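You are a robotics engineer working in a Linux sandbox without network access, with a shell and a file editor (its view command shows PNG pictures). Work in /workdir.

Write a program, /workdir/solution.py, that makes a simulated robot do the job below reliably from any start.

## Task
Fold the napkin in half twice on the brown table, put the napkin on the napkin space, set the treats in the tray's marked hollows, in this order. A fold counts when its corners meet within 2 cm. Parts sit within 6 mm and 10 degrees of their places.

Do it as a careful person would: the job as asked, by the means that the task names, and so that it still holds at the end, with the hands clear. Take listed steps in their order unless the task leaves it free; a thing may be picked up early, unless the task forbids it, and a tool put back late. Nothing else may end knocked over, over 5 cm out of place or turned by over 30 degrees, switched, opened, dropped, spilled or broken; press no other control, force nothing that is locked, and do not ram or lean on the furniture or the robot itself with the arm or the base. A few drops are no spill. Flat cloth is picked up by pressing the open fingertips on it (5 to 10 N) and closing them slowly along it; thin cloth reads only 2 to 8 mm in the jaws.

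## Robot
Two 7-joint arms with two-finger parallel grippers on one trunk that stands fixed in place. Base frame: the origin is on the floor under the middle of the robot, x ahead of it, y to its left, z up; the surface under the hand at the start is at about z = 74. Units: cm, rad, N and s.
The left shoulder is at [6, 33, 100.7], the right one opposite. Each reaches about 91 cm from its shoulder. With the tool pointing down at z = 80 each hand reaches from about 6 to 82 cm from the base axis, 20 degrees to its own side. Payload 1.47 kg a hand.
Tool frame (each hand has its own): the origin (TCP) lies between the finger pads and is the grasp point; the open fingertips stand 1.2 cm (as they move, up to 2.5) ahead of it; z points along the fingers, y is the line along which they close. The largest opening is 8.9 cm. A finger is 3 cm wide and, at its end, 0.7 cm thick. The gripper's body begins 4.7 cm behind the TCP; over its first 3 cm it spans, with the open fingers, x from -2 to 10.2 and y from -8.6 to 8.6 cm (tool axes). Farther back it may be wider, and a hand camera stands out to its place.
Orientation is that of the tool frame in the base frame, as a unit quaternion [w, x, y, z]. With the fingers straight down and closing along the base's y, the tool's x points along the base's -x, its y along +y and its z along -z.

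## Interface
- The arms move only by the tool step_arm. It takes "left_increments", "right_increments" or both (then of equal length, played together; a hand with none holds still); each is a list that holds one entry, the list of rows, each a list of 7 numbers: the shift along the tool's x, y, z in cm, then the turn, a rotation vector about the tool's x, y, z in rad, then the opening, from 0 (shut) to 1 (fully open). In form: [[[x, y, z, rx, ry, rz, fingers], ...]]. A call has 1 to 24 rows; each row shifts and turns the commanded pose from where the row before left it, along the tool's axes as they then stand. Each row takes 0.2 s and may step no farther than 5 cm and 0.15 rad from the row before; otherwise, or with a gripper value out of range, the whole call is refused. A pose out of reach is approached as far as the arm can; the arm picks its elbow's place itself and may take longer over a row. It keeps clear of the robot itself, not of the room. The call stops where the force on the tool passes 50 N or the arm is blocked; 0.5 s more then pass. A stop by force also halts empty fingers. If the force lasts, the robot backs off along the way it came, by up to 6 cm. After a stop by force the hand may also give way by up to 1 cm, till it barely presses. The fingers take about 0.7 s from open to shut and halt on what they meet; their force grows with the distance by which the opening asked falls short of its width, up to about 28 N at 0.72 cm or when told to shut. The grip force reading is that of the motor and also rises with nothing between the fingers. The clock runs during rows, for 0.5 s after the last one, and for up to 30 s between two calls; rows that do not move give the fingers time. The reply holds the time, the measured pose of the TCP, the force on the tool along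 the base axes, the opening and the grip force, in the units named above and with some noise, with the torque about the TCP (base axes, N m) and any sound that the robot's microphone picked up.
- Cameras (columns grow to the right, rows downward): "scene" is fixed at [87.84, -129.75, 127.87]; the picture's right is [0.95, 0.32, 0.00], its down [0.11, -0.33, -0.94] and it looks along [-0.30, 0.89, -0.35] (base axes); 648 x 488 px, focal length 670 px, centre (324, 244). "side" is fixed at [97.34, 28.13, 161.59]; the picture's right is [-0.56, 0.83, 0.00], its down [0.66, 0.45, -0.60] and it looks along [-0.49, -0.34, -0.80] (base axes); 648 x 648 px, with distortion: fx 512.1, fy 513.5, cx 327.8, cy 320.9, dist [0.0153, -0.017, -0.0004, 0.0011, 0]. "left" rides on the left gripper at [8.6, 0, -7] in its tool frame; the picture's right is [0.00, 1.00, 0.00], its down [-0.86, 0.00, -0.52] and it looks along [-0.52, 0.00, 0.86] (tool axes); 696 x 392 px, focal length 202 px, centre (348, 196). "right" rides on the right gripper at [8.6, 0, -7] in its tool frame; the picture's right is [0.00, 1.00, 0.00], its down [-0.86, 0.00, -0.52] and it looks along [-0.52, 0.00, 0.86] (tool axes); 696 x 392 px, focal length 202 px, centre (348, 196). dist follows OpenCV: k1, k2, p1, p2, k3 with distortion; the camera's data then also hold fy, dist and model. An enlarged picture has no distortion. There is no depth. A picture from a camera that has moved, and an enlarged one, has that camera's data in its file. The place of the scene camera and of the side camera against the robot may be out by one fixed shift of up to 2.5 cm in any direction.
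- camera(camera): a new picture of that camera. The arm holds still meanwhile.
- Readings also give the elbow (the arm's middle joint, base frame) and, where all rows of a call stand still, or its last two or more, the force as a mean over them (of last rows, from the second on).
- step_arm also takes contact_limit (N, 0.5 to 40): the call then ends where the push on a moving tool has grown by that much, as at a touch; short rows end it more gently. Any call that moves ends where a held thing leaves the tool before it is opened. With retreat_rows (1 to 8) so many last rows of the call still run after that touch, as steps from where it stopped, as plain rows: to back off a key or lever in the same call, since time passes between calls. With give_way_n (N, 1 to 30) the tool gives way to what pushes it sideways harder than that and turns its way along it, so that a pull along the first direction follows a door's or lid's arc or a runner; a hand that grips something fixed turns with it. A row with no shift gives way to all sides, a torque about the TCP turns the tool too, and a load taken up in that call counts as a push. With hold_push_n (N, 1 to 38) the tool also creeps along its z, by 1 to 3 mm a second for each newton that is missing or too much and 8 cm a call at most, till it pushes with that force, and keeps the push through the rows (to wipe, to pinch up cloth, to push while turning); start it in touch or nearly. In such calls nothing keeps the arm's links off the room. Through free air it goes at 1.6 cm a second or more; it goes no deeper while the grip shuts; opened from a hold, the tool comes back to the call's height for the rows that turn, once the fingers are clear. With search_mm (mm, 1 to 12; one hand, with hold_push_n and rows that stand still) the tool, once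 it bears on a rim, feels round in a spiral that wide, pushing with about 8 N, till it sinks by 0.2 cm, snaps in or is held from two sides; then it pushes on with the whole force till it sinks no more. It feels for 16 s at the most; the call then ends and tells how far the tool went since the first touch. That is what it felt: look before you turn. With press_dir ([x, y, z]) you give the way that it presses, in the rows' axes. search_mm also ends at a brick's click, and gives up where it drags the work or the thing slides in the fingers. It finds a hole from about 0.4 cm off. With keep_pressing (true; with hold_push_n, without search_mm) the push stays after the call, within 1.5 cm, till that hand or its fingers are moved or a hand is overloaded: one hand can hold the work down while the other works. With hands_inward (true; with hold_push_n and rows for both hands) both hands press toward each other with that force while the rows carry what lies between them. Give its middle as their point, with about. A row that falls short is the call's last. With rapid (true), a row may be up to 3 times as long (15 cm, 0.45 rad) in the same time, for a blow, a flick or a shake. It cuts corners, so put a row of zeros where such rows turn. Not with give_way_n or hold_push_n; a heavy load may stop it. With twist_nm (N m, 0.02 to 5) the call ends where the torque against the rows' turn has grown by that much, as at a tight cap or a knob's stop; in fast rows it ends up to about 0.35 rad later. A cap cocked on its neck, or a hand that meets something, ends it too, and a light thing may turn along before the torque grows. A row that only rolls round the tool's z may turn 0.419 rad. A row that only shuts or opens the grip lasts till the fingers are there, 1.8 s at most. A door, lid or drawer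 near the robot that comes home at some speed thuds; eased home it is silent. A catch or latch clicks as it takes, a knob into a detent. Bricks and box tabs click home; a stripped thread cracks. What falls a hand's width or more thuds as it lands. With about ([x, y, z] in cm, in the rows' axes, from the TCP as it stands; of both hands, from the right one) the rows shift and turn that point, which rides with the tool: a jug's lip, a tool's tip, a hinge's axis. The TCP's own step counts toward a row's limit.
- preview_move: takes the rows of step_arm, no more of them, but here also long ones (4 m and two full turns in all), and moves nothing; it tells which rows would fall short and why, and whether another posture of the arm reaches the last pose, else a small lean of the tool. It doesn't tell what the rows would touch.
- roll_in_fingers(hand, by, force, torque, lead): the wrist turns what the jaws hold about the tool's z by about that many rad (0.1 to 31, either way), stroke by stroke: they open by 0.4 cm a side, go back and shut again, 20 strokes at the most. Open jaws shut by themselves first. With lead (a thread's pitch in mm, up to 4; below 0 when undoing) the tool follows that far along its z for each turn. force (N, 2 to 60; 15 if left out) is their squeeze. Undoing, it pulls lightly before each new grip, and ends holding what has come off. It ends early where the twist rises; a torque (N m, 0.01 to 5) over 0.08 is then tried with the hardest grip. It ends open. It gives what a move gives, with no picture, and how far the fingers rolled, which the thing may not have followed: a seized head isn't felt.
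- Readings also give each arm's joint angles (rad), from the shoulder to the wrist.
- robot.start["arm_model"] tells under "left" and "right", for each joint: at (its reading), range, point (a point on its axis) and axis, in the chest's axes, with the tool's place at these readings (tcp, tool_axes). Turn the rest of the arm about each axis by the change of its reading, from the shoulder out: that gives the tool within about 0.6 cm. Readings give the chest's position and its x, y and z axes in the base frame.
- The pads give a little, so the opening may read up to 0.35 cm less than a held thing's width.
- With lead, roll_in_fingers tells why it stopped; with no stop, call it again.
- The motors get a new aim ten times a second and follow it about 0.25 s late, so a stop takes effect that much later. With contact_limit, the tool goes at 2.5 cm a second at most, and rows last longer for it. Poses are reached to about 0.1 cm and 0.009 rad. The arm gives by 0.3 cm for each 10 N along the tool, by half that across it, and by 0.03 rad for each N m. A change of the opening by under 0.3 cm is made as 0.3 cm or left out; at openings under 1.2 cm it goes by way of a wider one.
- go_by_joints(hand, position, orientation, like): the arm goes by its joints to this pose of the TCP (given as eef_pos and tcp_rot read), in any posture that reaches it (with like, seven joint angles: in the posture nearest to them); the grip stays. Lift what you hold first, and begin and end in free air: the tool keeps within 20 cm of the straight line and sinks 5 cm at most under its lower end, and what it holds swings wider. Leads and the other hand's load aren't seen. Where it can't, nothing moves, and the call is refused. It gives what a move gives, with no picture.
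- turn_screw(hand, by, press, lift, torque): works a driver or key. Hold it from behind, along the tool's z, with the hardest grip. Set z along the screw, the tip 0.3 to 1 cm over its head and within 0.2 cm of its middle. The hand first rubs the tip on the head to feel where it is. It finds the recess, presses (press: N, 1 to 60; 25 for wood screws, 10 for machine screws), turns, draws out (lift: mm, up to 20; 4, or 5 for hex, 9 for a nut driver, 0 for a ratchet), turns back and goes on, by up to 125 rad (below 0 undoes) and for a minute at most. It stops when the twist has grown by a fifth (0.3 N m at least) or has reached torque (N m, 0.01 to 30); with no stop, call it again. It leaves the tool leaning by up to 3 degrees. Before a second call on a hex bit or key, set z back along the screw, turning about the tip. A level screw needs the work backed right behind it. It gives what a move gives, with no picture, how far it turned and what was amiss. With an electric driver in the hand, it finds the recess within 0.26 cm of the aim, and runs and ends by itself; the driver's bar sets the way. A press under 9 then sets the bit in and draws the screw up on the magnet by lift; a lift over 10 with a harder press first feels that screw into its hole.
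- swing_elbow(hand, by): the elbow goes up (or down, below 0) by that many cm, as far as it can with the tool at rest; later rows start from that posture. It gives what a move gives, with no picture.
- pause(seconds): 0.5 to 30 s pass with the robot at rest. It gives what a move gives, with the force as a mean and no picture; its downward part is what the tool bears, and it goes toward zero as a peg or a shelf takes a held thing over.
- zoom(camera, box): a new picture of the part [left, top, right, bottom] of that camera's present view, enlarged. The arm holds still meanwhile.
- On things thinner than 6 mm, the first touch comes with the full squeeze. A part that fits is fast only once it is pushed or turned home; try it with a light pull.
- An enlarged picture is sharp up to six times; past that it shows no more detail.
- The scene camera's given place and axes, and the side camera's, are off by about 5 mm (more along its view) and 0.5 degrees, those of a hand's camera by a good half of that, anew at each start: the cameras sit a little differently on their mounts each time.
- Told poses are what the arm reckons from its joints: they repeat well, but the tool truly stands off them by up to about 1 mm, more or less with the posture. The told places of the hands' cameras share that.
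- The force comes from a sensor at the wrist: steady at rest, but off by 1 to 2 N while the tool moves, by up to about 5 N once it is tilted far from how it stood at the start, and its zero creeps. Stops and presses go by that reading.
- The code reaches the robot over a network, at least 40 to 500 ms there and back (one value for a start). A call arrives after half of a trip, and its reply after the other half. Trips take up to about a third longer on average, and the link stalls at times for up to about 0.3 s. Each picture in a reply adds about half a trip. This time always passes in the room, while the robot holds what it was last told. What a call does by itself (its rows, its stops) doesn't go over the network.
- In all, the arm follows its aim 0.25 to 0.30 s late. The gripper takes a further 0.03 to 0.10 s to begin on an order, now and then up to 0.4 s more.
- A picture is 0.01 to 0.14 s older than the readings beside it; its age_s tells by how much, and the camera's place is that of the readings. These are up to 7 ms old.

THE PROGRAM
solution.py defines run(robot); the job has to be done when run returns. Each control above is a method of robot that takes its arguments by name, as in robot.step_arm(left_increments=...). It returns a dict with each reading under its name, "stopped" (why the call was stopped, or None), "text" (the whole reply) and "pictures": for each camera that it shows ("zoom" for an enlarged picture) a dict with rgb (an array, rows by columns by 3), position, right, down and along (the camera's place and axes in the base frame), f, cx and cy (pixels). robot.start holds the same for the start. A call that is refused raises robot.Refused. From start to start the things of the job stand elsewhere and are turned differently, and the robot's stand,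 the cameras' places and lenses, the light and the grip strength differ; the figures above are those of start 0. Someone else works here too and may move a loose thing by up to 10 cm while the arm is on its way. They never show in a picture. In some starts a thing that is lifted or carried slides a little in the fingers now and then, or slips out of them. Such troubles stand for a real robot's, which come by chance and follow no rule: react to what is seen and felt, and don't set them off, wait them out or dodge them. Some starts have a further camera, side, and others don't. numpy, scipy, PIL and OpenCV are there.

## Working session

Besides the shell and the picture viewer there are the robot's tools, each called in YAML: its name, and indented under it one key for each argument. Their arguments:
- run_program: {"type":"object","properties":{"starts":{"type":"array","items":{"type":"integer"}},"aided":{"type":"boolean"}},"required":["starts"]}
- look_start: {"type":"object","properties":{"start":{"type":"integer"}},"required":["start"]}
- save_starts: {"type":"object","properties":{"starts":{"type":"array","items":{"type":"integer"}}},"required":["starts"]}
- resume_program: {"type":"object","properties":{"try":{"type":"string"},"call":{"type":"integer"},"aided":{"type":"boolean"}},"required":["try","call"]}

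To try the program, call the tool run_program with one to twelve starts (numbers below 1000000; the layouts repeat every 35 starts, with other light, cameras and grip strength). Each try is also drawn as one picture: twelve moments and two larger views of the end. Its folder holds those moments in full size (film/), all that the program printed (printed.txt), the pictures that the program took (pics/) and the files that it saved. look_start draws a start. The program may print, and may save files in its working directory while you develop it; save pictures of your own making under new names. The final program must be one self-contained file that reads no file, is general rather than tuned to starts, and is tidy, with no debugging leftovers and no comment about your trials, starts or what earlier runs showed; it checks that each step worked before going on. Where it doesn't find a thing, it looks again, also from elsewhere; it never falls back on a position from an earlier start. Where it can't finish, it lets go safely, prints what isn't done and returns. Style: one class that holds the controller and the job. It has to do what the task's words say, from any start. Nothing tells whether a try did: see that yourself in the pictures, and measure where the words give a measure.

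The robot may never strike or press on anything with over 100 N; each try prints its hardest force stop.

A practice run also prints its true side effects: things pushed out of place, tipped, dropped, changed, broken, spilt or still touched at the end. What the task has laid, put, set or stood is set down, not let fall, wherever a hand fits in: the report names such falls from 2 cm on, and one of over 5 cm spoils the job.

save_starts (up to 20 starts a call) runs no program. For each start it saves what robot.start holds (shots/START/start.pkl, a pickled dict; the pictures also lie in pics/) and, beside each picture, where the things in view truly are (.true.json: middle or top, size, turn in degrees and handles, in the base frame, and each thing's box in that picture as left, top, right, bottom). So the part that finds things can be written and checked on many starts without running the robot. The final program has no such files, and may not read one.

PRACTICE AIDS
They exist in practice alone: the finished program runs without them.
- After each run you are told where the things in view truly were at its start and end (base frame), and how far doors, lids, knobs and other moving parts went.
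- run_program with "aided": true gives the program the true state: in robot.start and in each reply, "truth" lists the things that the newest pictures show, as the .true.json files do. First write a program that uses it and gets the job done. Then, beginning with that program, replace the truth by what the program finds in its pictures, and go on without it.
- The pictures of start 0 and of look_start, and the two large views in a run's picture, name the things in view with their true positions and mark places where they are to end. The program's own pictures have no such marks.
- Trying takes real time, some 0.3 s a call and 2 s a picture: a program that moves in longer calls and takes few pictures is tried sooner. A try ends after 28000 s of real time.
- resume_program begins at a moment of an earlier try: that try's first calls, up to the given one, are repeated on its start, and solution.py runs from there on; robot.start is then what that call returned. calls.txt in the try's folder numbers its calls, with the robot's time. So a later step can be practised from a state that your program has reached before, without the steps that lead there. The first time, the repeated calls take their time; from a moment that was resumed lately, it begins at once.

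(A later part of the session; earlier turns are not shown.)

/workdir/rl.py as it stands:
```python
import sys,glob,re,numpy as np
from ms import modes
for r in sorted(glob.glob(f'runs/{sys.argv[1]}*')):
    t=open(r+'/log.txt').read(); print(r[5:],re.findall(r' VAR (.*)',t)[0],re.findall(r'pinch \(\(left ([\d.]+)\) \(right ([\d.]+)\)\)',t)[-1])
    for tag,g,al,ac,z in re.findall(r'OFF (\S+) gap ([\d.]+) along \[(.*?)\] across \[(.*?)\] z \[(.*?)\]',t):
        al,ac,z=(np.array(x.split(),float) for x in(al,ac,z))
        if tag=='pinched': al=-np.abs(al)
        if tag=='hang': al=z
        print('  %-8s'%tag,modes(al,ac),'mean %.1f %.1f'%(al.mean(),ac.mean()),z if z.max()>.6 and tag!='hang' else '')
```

run_program:
  starts: [4200,4235,4274,4309,4345,4380,4417,4452,4513,4548,4584,4619]
  aided: true

```text
start 4200: the program ran to its end; ended at 172 s after 81 calls; force stops 0; side effects: none; picture: runs/071_start4200/film.png
truly, at the start (base frame, cm): napkin middle [50.6, 17.4, 74.2], its own corners [[34.8, 33.2, 74.0], [34.2, 2.1, 74.0], [66.2, 1.1, 74.1], [66.8, 33.1, 74.0]], 100% lying open; brown table top [66.0, -5.0, 74.0], turned -90.0 degrees; napkin space top [47.1, -22.0, 74.8], turned -94.0 degrees; wooden treat tray middle [46.5, -31.1, 74.9], turned -94.0 degrees; small milk bottle middle [65.7, -58.3, 79.2], turned 145.0 degrees; mince pie middle [78.3, -30.0, 75.4], turned -69.0 degrees; small orange middle [68.8, -30.3, 76.2], turned 134.0 degrees; small apple middle [78.0, -13.7, 76.4], turned -91.0 degrees; carrot middle [64.8, -11.9, 75.1], turned 25.0 degrees
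truly, at the end (base frame, cm): napkin middle [48.3, -22.0, 75.1], its own corners [[56.7, -16.0, 74.9], [56.5, -16.5, 74.8], [56.4, -16.3, 74.8], [57.6, -17.9, 74.9]], 22% lying open; brown table top [66.0, -5.0, 74.0], turned -90.0 degrees; napkin space top [47.1, -22.0, 74.8], turned -94.0 degrees; wooden treat tray middle [46.5, -31.1, 74.9], turned -94.0 degrees; small milk bottle middle [65.7, -58.3, 79.2], turned 145.0 degrees; mince pie middle [78.3, -30.0, 75.4], turned -69.0 degrees; small orange middle [68.8, -30.3, 76.2], turned 134.0 degrees; small apple middle [78.0, -13.7, 76.4], turned -91.0 degrees; carrot middle [64.8, -11.9, 75.1], turned 25.0 degrees
strip 0.4 square 1.5 square 1.5 tray 2.2 real 1054

start 4235: the program ran to its end; ended at 184 s after 81 calls; force stops 0; side effects: eve napkin is still touched; picture: runs/071_start4235/film.png
truly, at the start (base frame, cm): napkin middle [50.6, 17.4, 74.2], its own corners [[34.8, 33.2, 74.0], [34.2, 2.1, 74.0], [66.2, 1.1, 74.1], [66.8, 33.1, 74.0]], 100% lying open; brown table top [66.0, -5.0, 74.0], turned -90.0 degrees; napkin space top [47.1, -22.0, 74.8], turned -94.0 degrees; wooden treat tray middle [46.5, -31.1, 74.9], turned -94.0 degrees; small milk bottle middle [65.7, -58.3, 79.2], turned 145.0 degrees; mince pie middle [78.3, -30.0, 75.4], turned -69.0 degrees; small orange middle [68.8, -30.3, 76.2], turned 134.0 degrees; small apple middle [78.0, -13.7, 76.4], turned -91.0 degrees; carrot middle [64.8, -11.9, 75.1], turned 25.0 degrees
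truly, at the end (base frame, cm): napkin middle [50.4, -21.1, 82.1], its own corners [[58.3, -16.4, 75.9], [57.0, -16.8, 74.8], [57.7, -20.0, 74.8], [56.9, -15.9, 89.5]], 16% lying open; brown table top [66.0, -5.0, 74.0], turned -90.0 degrees; napkin space top [47.1, -22.0, 74.8], turned -94.0 degrees; wooden treat tray middle [46.5, -31.1, 74.9], turned -94.0 degrees; small milk bottle middle [65.7, -58.3, 79.2], turned 145.0 degrees; mince pie middle [78.3, -30.0, 75.4], turned -69.0 degrees; small orange middle [68.8, -30.3, 76.2], turned 134.0 degrees; small apple middle [78.0, -13.7, 76.4], turned -91.0 degrees; carrot middle [64.8, -11.9, 75.1], turned 25.0 degrees
strip 0.3 square 1.7 square 1.6 tray 1.0 real 1151

start 4274: the program ran to its end; ended at 202 s after 83 calls; force stops 0; side effects: none; picture: runs/071_start4274/film.png
truly, at the start (base frame, cm): napkin middle [47.6, 19.6, 74.2], its own corners [[37.4, 39.5, 74.0], [27.4, 10.0, 74.0], [57.5, -0.6, 74.1], [67.8, 29.7, 74.0]], 100% lying open; brown table top [61.0, -5.0, 74.0], turned -90.0 degrees; napkin space top [41.6, -18.1, 74.8], turned -90.0 degrees; wooden treat tray middle [41.6, -27.2, 74.9], turned -90.0 degrees; small milk bottle middle [67.2, -25.6, 79.2], turned 177.0 degrees; mince pie middle [73.5, -44.6, 75.4], turned 123.0 degrees; small orange middle [60.3, -48.5, 76.2], turned 57.0 degrees; small apple middle [58.7, -37.7, 76.4], turned -168.0 degrees; carrot middle [69.2, -11.1, 75.1], turned 17.0 degrees; blue greeting card middle [87.0, 7.0, 79.3], turned -81.0 degrees; green greeting card middle [87.0, 23.0, 79.3], turned -96.0 degrees; white greeting card middle [87.0, -51.0, 79.3], turned -106.0 degrees
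truly, at the end (base frame, cm): napkin middle [43.1, -18.1, 75.1], its own corners [[50.2, -11.2, 75.0], [50.6, -11.4, 74.9], [50.7, -11.8, 74.8], [51.2, -11.7, 74.8]], 22% lying open; brown table top [61.0, -5.0, 74.0], turned -90.0 degrees; napkin space top [41.6, -18.1, 74.8], turned -90.0 degrees; wooden treat tray middle [41.6, -27.2, 74.9], turned -90.0 degrees; small milk bottle middle [67.2, -25.6, 79.2], turned 177.0 degrees; mince pie middle [73.5, -44.6, 75.4], turned 123.0 degrees; small orange middle [60.3, -48.5, 76.2], turned 57.0 degrees; small apple middle [58.7, -37.7, 76.4], turned -168.0 degrees; carrot middle [69.2, -11.1, 75.1], turned 17.0 degrees
strip 1.0 square 1.4 square 1.2 tray 0.9 real 1076

start 4309: the program ran to its end; ended at 176 s after 82 calls; force stops 0; side effects: none; picture: runs/071_start4309/film.png
truly, at the start (base frame, cm): napkin middle [47.6, 19.6, 74.2], its own corners [[37.4, 39.5, 74.0], [27.4, 10.0, 74.0], [57.5, -0.6, 74.1], [67.8, 29.7, 74.0]], 100% lying open; brown table top [61.0, -5.0, 74.0], turned -90.0 degrees; napkin space top [41.6, -18.1, 74.8], turned -90.0 degrees; wooden treat tray middle [41.6, -27.2, 74.9], turned -90.0 degrees; small milk bottle middle [67.2, -25.6, 79.2], turned 177.0 degrees; mince pie middle [73.5, -44.6, 75.4], turned 123.0 degrees; small orange middle [60.3, -48.5, 76.2], turned 57.0 degrees; small apple middle [58.7, -37.7, 76.4], turned -168.0 degrees; carrot middle [69.2, -11.1, 75.1], turned 17.0 degrees
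truly, at the end (base frame, cm): napkin middle [43.9, -15.9, 75.1], its own corners [[51.7, -8.5, 74.8], [51.3, -9.4, 74.9], [50.7, -9.6, 74.8], [51.2, -9.2, 76.2]], 21% lying open; brown table top [61.0, -5.0, 74.0], turned -90.0 degrees; napkin space top [41.6, -18.1, 74.8], turned -90.0 degrees; wooden treat tray middle [41.6, -27.2, 74.9], turned -90.0 degrees; small milk bottle middle [67.2, -25.6, 79.2], turned 177.0 degrees; mince pie middle [73.5, -44.6, 75.4], turned 123.0 degrees; small orange middle [60.3, -48.5, 76.2], turned 57.0 degrees; small apple middle [58.7, -37.7, 76.4], turned -168.0 degrees; carrot middle [69.2, -11.1, 75.1], turned 17.0 degrees
strip 0.3 square 1.2 square 1.1 tray 1.1 real 1102

start 4345: the program ran to its end; ended at 181 s after 93 calls; force stops 0; side effects: none; picture: runs/071_start4345/film.png
truly, at the start (base frame, cm): napkin middle [58.3, 21.1, 74.2], its own corners [[47.5, 40.7, 74.0], [38.4, 11.0, 74.0], [68.8, 1.2, 74.1], [78.2, 31.7, 74.0]], 100% lying open; brown table top [71.0, -5.0, 74.0], turned -90.0 degrees; napkin space top [52.2, -12.9, 74.8], turned -90.0 degrees; wooden treat tray middle [52.3, -22.0, 74.9], turned -90.0 degrees; small milk bottle middle [65.3, -48.9, 79.2], turned -101.0 degrees; mince pie middle [85.8, -33.3, 75.4], turned -131.0 degrees; small orange middle [77.8, -24.0, 76.2], turned -39.0 degrees; small apple middle [67.6, -60.7, 76.4], turned 44.0 degrees; carrot middle [68.9, -15.4, 75.1], turned -10.0 degrees
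truly, at the end (base frame, cm): napkin middle [54.3, -13.4, 75.2], its own corners [[62.7, -8.0, 74.8], [60.9, -7.5, 74.8], [61.1, -8.4, 74.8], [62.6, -8.0, 74.9]], 19% lying open; brown table top [71.0, -5.0, 74.0], turned -90.0 degrees; napkin space top [52.2, -12.9, 74.8], turned -90.0 degrees; wooden treat tray middle [52.3, -22.0, 74.9], turned -90.0 degrees; small milk bottle middle [65.3, -48.9, 79.2], turned -101.0 degrees; mince pie middle [85.8, -33.3, 75.4], turned -131.0 degrees; small orange middle [77.8, -24.0, 76.2], turned -39.0 degrees; small apple middle [67.6, -60.7, 76.4], turned 44.0 degrees; carrot middle [68.9, -15.4, 75.1], turned -10.0 degrees
strip 0.4 square 1.7 square 1.9 square 1.7 tray 1.9 real 1073

start 4380: the program ran to its end; ended at 202 s after 87 calls; force stops 0; side effects: none; picture: runs/071_start4380/film.png
truly, at the start (base frame, cm): napkin middle [58.3, 21.1, 74.2], its own corners [[47.5, 40.7, 74.0], [38.4, 11.0, 74.0], [68.8, 1.2, 74.1], [78.2, 31.7, 74.0]], 100% lying open; brown table top [71.0, -5.0, 74.0], turned -90.0 degrees; napkin space top [52.2, -12.8, 74.8], turned -90.0 degrees; wooden treat tray middle [52.3, -22.0, 74.9], turned -90.0 degrees; small milk bottle middle [65.3, -48.9, 79.2], turned -101.0 degrees; mince pie middle [85.8, -33.3, 75.4], turned -131.0 degrees; small orange middle [77.8, -23.9, 76.2], turned -39.0 degrees; small apple middle [67.7, -60.7, 76.4], turned 44.0 degrees; carrot middle [68.9, -15.4, 75.1], turned -10.0 degrees
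truly, at the end (base frame, cm): napkin middle [53.1, -10.2, 75.1], its own corners [[61.5, -3.3, 74.8], [59.8, -3.5, 74.8], [60.3, -4.7, 74.8], [62.1, -4.7, 75.7]], 22% lying open; brown table top [71.0, -5.0, 74.0], turned -90.0 degrees; napkin space top [52.2, -12.8, 74.8], turned -90.0 degrees; wooden treat tray middle [52.3, -22.0, 74.9], turned -90.0 degrees; small milk bottle middle [65.3, -48.9, 79.2], turned -101.0 degrees; mince pie middle [85.8, -33.3, 75.4], turned -131.0 degrees; small orange middle [77.8, -23.9, 76.2], turned -39.0 degrees; small apple middle [67.7, -60.7, 76.4], turned 44.0 degrees; carrot middle [68.9, -15.4, 75.1], turned -10.0 degrees; blue greeting card middle [97.0, 7.0, 79.3], turned -81.0 degrees
strip 0.4 square 2.1 square 2.2 tray 2.3 real 1132

start 4417: the program ran to its end; ended at 189 s after 82 calls; force stops 0; side effects: none; picture: runs/071_start4417/film.png
truly, at the start (base frame, cm): napkin middle [56.4, 20.9, 74.2], its own corners [[35.8, 29.6, 74.0], [47.0, 0.6, 74.0], [77.0, 11.8, 74.1], [65.4, 41.6, 74.0]], 100% lying open; brown table top [66.0, -5.0, 74.0], turned -90.0 degrees; napkin space top [44.4, -21.4, 74.8], turned -87.0 degrees; wooden treat tray middle [44.8, -30.5, 74.9], turned -87.0 degrees; small milk bottle middle [65.6, -55.0, 79.2], turned 137.0 degrees; mince pie middle [64.4, -28.0, 75.4], turned -146.0 degrees; small orange middle [66.1, -45.3, 76.2], turned 88.0 degrees; small apple middle [81.1, -13.1, 76.4], turned 45.0 degrees; carrot middle [69.7, -16.3, 75.1], turned -17.0 degrees
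truly, at the end (base frame, cm): napkin middle [45.6, -20.7, 75.1], its own corners [[53.2, -13.2, 74.9], [52.5, -13.3, 74.8], [52.5, -14.3, 74.8], [53.4, -14.0, 75.0]], 22% lying open; brown table top [66.0, -5.0, 74.0], turned -90.0 degrees; napkin space top [44.4, -21.4, 74.8], turned -87.0 degrees; wooden treat tray middle [44.8, -30.5, 74.9], turned -87.0 degrees; small milk bottle middle [65.6, -55.0, 79.2], turned 137.0 degrees; mince pie middle [64.4, -28.0, 75.4], turned -146.0 degrees; small orange middle [66.1, -45.3, 76.2], turned 88.0 degrees; small apple middle [81.1, -13.1, 76.4], turned 45.0 degrees; carrot middle [69.7, -16.3, 75.1], turned -17.0 degrees
strip 0.4 square 1.1 square 1.1 tray 1.3 real 1205

start 4452: the program ran to its end; ended at 182 s after 81 calls; force stops 0; side effects: none; picture: runs/071_start4452/film.png
truly, at the start (base frame, cm): napkin middle [56.4, 20.9, 74.2], its own corners [[35.8, 29.6, 74.0], [47.0, 0.6, 74.0], [77.0, 11.8, 74.1], [65.4, 41.6, 74.0]], 100% lying open; brown table top [66.0, -5.0, 74.0], turned -90.0 degrees; napkin space top [44.4, -21.4, 74.8], turned -87.0 degrees; wooden treat tray middle [44.8, -30.5, 74.9], turned -87.0 degrees; small milk bottle middle [65.6, -55.0, 79.2], turned 137.0 degrees; mince pie middle [64.4, -28.0, 75.4], turned -146.0 degrees; small orange middle [66.1, -45.3, 76.2], turned 88.0 degrees; small apple middle [81.1, -13.1, 76.4], turned 45.0 degrees; carrot middle [69.7, -16.3, 75.1], turned -17.0 degrees
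truly, at the end (base frame, cm): napkin middle [46.7, -18.6, 75.1], its own corners [[54.5, -12.8, 74.9], [54.4, -12.8, 74.9], [54.4, -13.6, 74.8], [54.4, -13.7, 75.5]], 22% lying open; brown table top [66.0, -5.0, 74.0], turned -90.0 degrees; napkin space top [44.4, -21.4, 74.8], turned -87.0 degrees; wooden treat tray middle [44.8, -30.5, 74.9], turned -87.0 degrees; small milk bottle middle [65.6, -55.0, 79.2], turned 137.0 degrees; mince pie middle [64.4, -28.0, 75.4], turned -146.0 degrees; small orange middle [66.1, -45.3, 76.2], turned 88.0 degrees; small apple middle [81.1, -13.1, 76.4], turned 45.0 degrees; carrot middle [69.7, -16.3, 75.1], turned -17.0 degrees
strip 0.2 square 0.9 square 0.9 tray 1.3 real 1143

start 4513: the program ran to its end; ended at 182 s after 83 calls; force stops 0; side effects: none; picture: runs/071_start4513/film.png
truly, at the start (base frame, cm): napkin middle [40.2, 9.9, 74.2], its own corners [[23.2, 24.5, 74.0], [25.1, -6.6, 74.0], [57.0, -5.1, 74.1], [55.1, 26.8, 74.0]], 100% lying open; brown table top [56.0, -5.0, 74.0], turned -90.0 degrees; napkin space top [36.5, -25.0, 74.8], turned -90.0 degrees; wooden treat tray middle [36.4, -34.1, 74.9], turned -90.0 degrees; small milk bottle middle [60.2, -40.3, 79.2], turned -14.0 degrees; mince pie middle [66.6, -31.0, 75.4], turned 65.0 degrees; small orange middle [62.1, -51.7, 76.2], turned -74.0 degrees; small apple middle [55.8, -22.8, 76.4], turned 85.0 degrees; carrot middle [60.6, -9.1, 75.1], turned -14.0 degrees; blue greeting card middle [82.0, 7.0, 79.3], turned -81.0 degrees
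truly, at the end (base frame, cm): napkin middle [37.8, -24.9, 75.1], its own corners [[45.4, -17.8, 74.9], [45.6, -18.5, 74.9], [45.4, -19.0, 74.8], [45.9, -18.5, 74.9]], 22% lying open; brown table top [56.0, -5.0, 74.0], turned -90.0 degrees; napkin space top [36.5, -25.0, 74.8], turned -90.0 degrees; wooden treat tray middle [36.4, -34.1, 74.9], turned -90.0 degrees; small milk bottle middle [60.2, -40.3, 79.2], turned -14.0 degrees; mince pie middle [66.6, -31.0, 75.4], turned 65.0 degrees; small orange middle [62.1, -51.7, 76.2], turned -74.0 degrees; small apple middle [55.8, -22.8, 76.4], turned 85.0 degrees; carrot middle [60.6, -9.1, 75.1], turned -14.0 degrees
strip 0.5 square 1.0 square 1.1 tray 1.2 real 1081

start 4548: the program ran to its end; ended at 182 s after 83 calls; force stops 0; side effects: none; picture: runs/071_start4548/film.png
truly, at the start (base frame, cm): napkin middle [40.2, 9.9, 74.2], its own corners [[23.2, 24.5, 74.0], [25.1, -6.6, 74.0], [57.0, -5.1, 74.1], [55.1, 26.8, 74.0]], 100% lying open; brown table top [56.0, -5.0, 74.0], turned -90.0 degrees; napkin space top [36.5, -25.0, 74.8], turned -90.0 degrees; wooden treat tray middle [36.4, -34.1, 74.9], turned -90.0 degrees; small milk bottle middle [60.2, -40.3, 79.2], turned -14.0 degrees; mince pie middle [66.6, -31.0, 75.4], turned 65.0 degrees; small orange middle [62.1, -51.8, 76.2], turned -74.0 degrees; small apple middle [55.7, -22.8, 76.4], turned 85.0 degrees; carrot middle [60.6, -9.1, 75.1], turned -14.0 degrees; white greeting card middle [82.0, -51.0, 79.3], turned -106.0 degrees; blue greeting card middle [82.0, 7.0, 79.3], turned -81.0 degrees
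truly, at the end (base frame, cm): napkin middle [38.0, -24.2, 75.1], its own corners [[43.9, -15.1, 74.8], [44.0, -16.3, 74.9], [43.8, -17.0, 74.8], [44.4, -16.9, 75.4]], 21% lying open; brown table top [56.0, -5.0, 74.0], turned -90.0 degrees; napkin space top [36.5, -25.0, 74.8], turned -90.0 degrees; wooden treat tray middle [36.4, -34.1, 74.9], turned -90.0 degrees; small milk bottle middle [60.2, -40.3, 79.2], turned -14.0 degrees; mince pie middle [66.6, -31.0, 75.4], turned 65.0 degrees; small orange middle [62.1, -51.8, 76.2], turned -74.0 degrees; small apple middle [55.7, -22.8, 76.4], turned 85.0 degrees; carrot middle [60.6, -9.1, 75.1], turned -14.0 degrees
strip 0.2 square 1.8 square 2.1 tray 1.7 real 1117

start 4584: the program ran to its end; ended at 167 s after 83 calls; force stops 0; side effects: none; picture: runs/071_start4584/film.png
truly, at the start (base frame, cm): napkin middle [51.3, 14.0, 74.2], its own corners [[33.3, 27.2, 74.0], [37.5, -3.6, 74.0], [69.2, 0.3, 74.1], [64.9, 32.0, 74.0]], 100% lying open; brown table top [61.0, -10.0, 74.0], turned -90.0 degrees; napkin space top [41.1, -32.7, 74.8], turned -93.0 degrees; wooden treat tray middle [40.6, -41.9, 74.9], turned -93.0 degrees; small milk bottle middle [66.5, -55.1, 79.2], turned -174.0 degrees; mince pie middle [76.2, -25.4, 75.4], turned 138.0 degrees; small orange middle [58.7, -46.0, 76.2], turned -75.0 degrees; small apple middle [62.9, -26.7, 76.4], turned 93.0 degrees; carrot middle [68.2, -10.8, 75.1], turned 21.0 degrees; blue greeting card middle [87.0, 2.0, 79.3], turned -81.0 degrees; green greeting card middle [87.0, 18.0, 79.3], turned -96.0 degrees
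truly, at the end (base frame, cm): napkin middle [42.6, -32.7, 75.0], its own corners [[51.5, -27.0, 74.9], [51.0, -27.1, 74.9], [50.4, -27.1, 74.8], [51.2, -27.2, 75.0]], 23% lying open; brown table top [61.0, -10.0, 74.0], turned -90.0 degrees; napkin space top [41.1, -32.7, 74.8], turned -93.0 degrees; wooden treat tray middle [40.6, -41.9, 74.9], turned -93.0 degrees; small milk bottle middle [66.5, -55.1, 79.2], turned -174.0 degrees; mince pie middle [76.2, -25.4, 75.4], turned 138.0 degrees; small orange middle [58.7, -46.0, 76.2], turned -75.0 degrees; small apple middle [62.9, -26.7, 76.4], turned 93.0 degrees; carrot middle [68.2, -10.8, 75.1], turned 21.0 degrees
strip 0.2 square 0.9 square 0.8 tray 1.0 real 975

start 4619: the program ran to its end; ended at 191 s after 83 calls; force stops 0; side effects: none; picture: runs/071_start4619/film.png
truly, at the start (base frame, cm): napkin middle [51.3, 14.0, 74.2], its own corners [[33.3, 27.2, 74.0], [37.5, -3.6, 74.0], [69.2, 0.3, 74.1], [64.9, 32.0, 74.0]], 100% lying open; brown table top [61.0, -10.0, 74.0], turned -90.0 degrees; napkin space top [41.1, -32.7, 74.8], turned -93.0 degrees; wooden treat tray middle [40.6, -41.9, 74.9], turned -93.0 degrees; small milk bottle middle [66.5, -55.1, 79.2], turned -174.0 degrees; mince pie middle [76.2, -25.4, 75.4], turned 138.0 degrees; small orange middle [58.7, -46.0, 76.2], turned -75.0 degrees; small apple middle [62.9, -26.7, 76.4], turned 93.0 degrees; carrot middle [68.2, -10.8, 75.1], turned 21.0 degrees
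truly, at the end (base frame, cm): napkin middle [42.2, -34.1, 75.1], its own corners [[49.4, -26.4, 75.3], [50.0, -27.7, 74.9], [48.9, -27.0, 74.8], [50.0, -28.1, 75.5]], 22% lying open; brown table top [61.0, -10.0, 74.0], turned -90.0 degrees; napkin space top [41.1, -32.7, 74.8], turned -93.0 degrees; wooden treat tray middle [40.6, -41.9, 74.9], turned -93.0 degrees; small milk bottle middle [66.5, -55.1, 79.2], turned -174.0 degrees; mince pie middle [76.2, -25.4, 75.4], turned 138.0 degrees; small orange middle [58.7, -46.0, 76.2], turned -75.0 degrees; small apple middle [62.9, -26.7, 76.4], turned 93.0 degrees; carrot middle [68.2, -10.8, 75.1], turned 21.0 degrees
strip 0.5 square 1.8 square 1.9 tray 1.6 real 1231
```

```bash
cd /workdir && ls && diff -rq src src_069; wc -l src/*.py; python rl.py 071 2>&1 | tail -60
```

```text
__pycache__
aimck.pkl
aimck.py
aimreg.py
al.py
ana.py
build.py
cl.py
core.py
corr.py
counter.txt
cs.py
data.py
dev.py
draw.py
ed1.py
exp
fw.py
good_069.py
kin.py
means.py
modes.py
mont.py
mounts.pkl
ms.py
ms2.py
offs.py
pc.py
pics
pin.py
pm.py
prep.py
rec.py
rec2.py
rec3.py
reg.py
rl.py
runs
rv.py
sc.py
short.sh
shots
shv.py
solution.py
sqv.py
src
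src_069
src_v1
src_v2
stage.py
start0
stats.py
sub.py
t1.py
t10.py
t11.py
t12.py
t13.py
t14.py
t15.py
t16.py
t17.py
t18.py
t19.py
t2.py
t3.py
t4.py
t5.py
t6.py
t7.py
t8.py
t9.py
tab.py
tools_truth.py
tplan.py
tplan2.py
tplan3.py
tv.py
v
views.py
  308 src/a_head.py
  131 src/b_motion.py
   68 src/c_camera.py
   58 src/d_napkin_vision.py
  134 src/e_thing_vision.py
   57 src/f_survey.py
  279 src/g_cloth.py
  317 src/h_treats.py
   32 src/i_job.py
 1384 total
071_start4417 P ('0.22', '0.37')
  pinched  [-0.55 -0.35 -2.13 -0.01 -0.07 -0.36] mean -11.5 8.1 
  base     [-0.24 -0.23 -0.63  0.78 -0.02  0.02] mean -11.7 7.4 
  tray     [-0.32 -0.60 -0.90  0.56 -0.07  0.04] mean -7.6 8.2 [ 0.90  0.80  0.80  1.00]
  P0       [-0.22 -0.70 -1.00  0.71  0.03  0.05] mean -7.6 8.4 [ 0.90  0.80  0.80  1.00]
  P1       [-0.21 -0.70 -1.00  0.76 -0.07  0.05] mean -7.6 8.5 [ 0.90  0.80  0.80  1.00]
  P2       [-0.12 -0.91 -1.00  0.75 -0.05  0.05] mean -7.6 8.6 [ 0.90  0.80  0.80  1.00]
  P3       [-0.16 -0.82 -1.00  0.76 -0.26  0.06] mean -7.6 8.7 [ 0.90  0.80  0.80  1.00]
  P4       [-0.06 -0.81 -1.00  0.81 -0.15  0.06] mean -7.5 8.8 [ 0.90  0.80  0.80  1.00]
  P5       [-0.16 -0.81 -1.00  0.81 -0.16  0.06] mean -7.6 8.9 [ 0.90  0.80  0.80  1.00]
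071_start4452 S ('0.23', '0.23')
  pinched  [-0.14 -0.22 -0.50 -0.17 -0.02 -0.10] mean -11.7 7.9 
  base     [-0.32 -0.09 -0.66  0.02  0.89 -0.60] mean -11.9 7.1 
  tray     [-0.12 -0.45 -0.64  0.51  1.03 -0.57] mean -7.5 8.0 [ 0.80  0.80  0.80  0.90]
  S0       [ 0.28 -0.75 -0.52  0.69  0.94 -0.47] mean -6.9 8.4 [ 0.80  0.80  0.80  0.90]
  S1       [ 0.18 -0.57 -0.70  0.49  0.53  0.13] mean -6.9 9.3 [ 0.80  0.80  0.80  1.20]
  S2       [ 0.17 -0.87 -0.79  0.29  0.54  0.14] mean -8.1 9.3 [ 0.80  0.90  0.80  1.50]
  S3       [-0.31 -0.57 -0.79 -0.18  0.43  0.24] mean -8.0 9.6 [ 0.90  0.80  0.80  2.30]
  S4       [-0.20 -0.59 -0.79 -0.09  0.13  0.15] mean -8.0 9.7 [ 0.90  0.80  0.80  2.50]
  S5       [ 0.06 -0.90 -0.79  0.09  0.05  0.04] mean -7.8 9.8 [ 0.90  0.90  0.80  1.50]
071_start4513 P ('0.25', '0.20')
  pinched  [ 0.34 -0.53 -0.67 -0.19 -0.67 -0.22] mean -11.8 7.8 
  base     [-0.18 -0.53 -0.71  0.38 -0.55 -0.48] mean -11.4 7.7 
  tray     [-0.70 -0.60 -0.40  0.10 -0.40  0.20] mean -7.4 8.4 [ 0.90  0.90  0.80  0.90]
  P0       [-0.70 -0.50 -0.50  0.10 -0.40  0.20] mean -7.4 8.6 [ 0.80  0.90  0.80  0.90]
  P1       [-0.65 -0.50 -0.40  0.15 -0.40  0.10] mean -7.4 8.7 [ 0.80  0.90  0.80  0.90]
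  P2       [-0.60 -0.60 -0.40  0.20 -0.40  0.20] mean -7.4 8.8 [ 0.80  0.90  0.80  0.90]
  P3       [-0.60 -0.70 -0.50  0.10 -0.40  0.20] mean -7.4 8.9 [ 0.90  0.90  0.80  0.90]
  P4       [-0.55 -0.60 -0.50  0.15 -0.50  0.20] mean -7.4 9.0 [ 0.90  0.90  0.80  0.90]
  P5       [-0.60 -0.70 -0.50  0.15 -0.50  0.20] mean -7.4 9.1 [ 0.90  0.90  0.80  0.90]
071_start4548 S ('0.32', '0.23')
  pinched  [-0.54 -1.03 -0.38 -0.74 -0.62 -0.12] mean -12.2 7.5 
  base     [-0.90 -0.87 -0.83 -0.40 -0.31 -0.76] mean -12.0 7.7 
  tray     [-0.60 -1.50 -0.50  0.60 -0.50  0.10] mean -7.8 7.6 [ 0.90  0.90  0.80  1.00]
  S0       [-0.90 -1.40 -0.60  0.45 -0.60  0.10] mean -9.1 7.2 [ 0.90  0.90  0.80  1.00]
  S1       [-0.90 -1.40 -0.60  0.25 -0.70  0.00] mean -8.7 6.8 [ 0.90  0.90  0.80  1.00]
  S2       [-1.35 -1.10 -0.80 -0.10 -0.40  0.00] mean -9.9 6.7 [ 0.80  0.90  0.80  1.20]
  S3       [-1.25 -1.20 -0.70 -0.20 -0.30  0.10] mean -9.9 6.6 [ 0.80  0.90  0.80  1.60]
  S4       [-0.70 -1.80 -0.60  0.40 -0.60  0.20] mean -9.8 7.3 [ 0.80  1.00  0.80  1.60]
  S5       [-0.65 -1.80 -0.70  0.25 -0.50  0.20] mean -9.8 7.4 [ 0.80  0.90  0.80  1.40]
071_start4584 P ('0.25', '0.20')
  pinched  [ 0.64 -0.41 -0.31  0.84  0.04  0.00] mean -11.5 8.3 
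  base     [-0.02  0.04 -0.19  0.65  0.41  0.07] mean -11.3 8.1 
  tray     [-0.32  0.07 -0.13  0.38  0.51  0.49] mean -7.2 8.6 [ 0.90  0.90  0.80  1.00]
  P0       [-0.28 -0.03 -0.13  0.54  0.50  0.59] mean -7.2 8.7 [ 0.90  0.90  0.80  1.00]
  P1       [-0.23 -0.12 -0.13  0.58  0.40  0.59] mean -7.2 8.8 [ 0.90  0.90  0.80  1.00]
  P2       [-0.19 -0.12 -0.03  0.58  0.39  0.60] mean -7.1 8.9 [ 0.90  0.90  0.80  1.00]
  P3       [-0.13 -0.12 -0.13  0.59  0.40  0.59] mean -7.1 9.1 [ 0.90  0.90  0.80  1.00]
  P4       [-0.03 -0.21 -0.03  0.65  0.19  0.70] mean -7.0 9.3 [ 0.90  0.90  0.80  1.00]
  P5       [-0.03 -0.21 -0.03  0.65  0.29  0.60] mean -7.0 9.5 [ 0.90  0.90  0.80  1.00]
071_start4619 S ('0.31', '0.21')
  pinched  [-0.92 -0.96 -0.22 -0.75 -0.94  0.03] mean -12.0 7.8 
  base     [-1.07 -1.02 -0.20 -0.14 -1.01 -0.24] mean -11.9 7.4 
  tray     [-0.61 -1.06  0.66  0.21 -0.75  0.84] mean -7.7 8.2 [ 1.20  0.90  0.80  1.40]
  S0       [-0.87 -1.06  0.35  0.21 -0.85  0.92] mean -8.5 7.9 [ 0.90  0.90  0.80  1.00]
  S1       [-0.51 -1.07  0.65  0.23 -0.76  1.03] mean -7.4 7.1 [ 1.20  0.90  0.80  1.40]
  S2       [-0.36 -1.26  0.55  0.14 -0.96  1.03] mean -7.3 7.1 [ 1.30  0.90  0.80  1.60]
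  S3       [-0.70 -1.07  0.45 -0.04 -0.76  0.93] mean -7.5 7.1 [ 1.30  0.90  0.80  1.50]
  S4       [-0.55 -1.17  0.45 -0.03 -0.67  1.03] mean -7.5 7.6 [ 1.70  0.90  0.80  1.90]
  S5       [-0.11 -1.66  0.64  0.24 -0.69  1.13] mean -6.9 8.0 [ 1.30  0.90  0.80  1.50]
```

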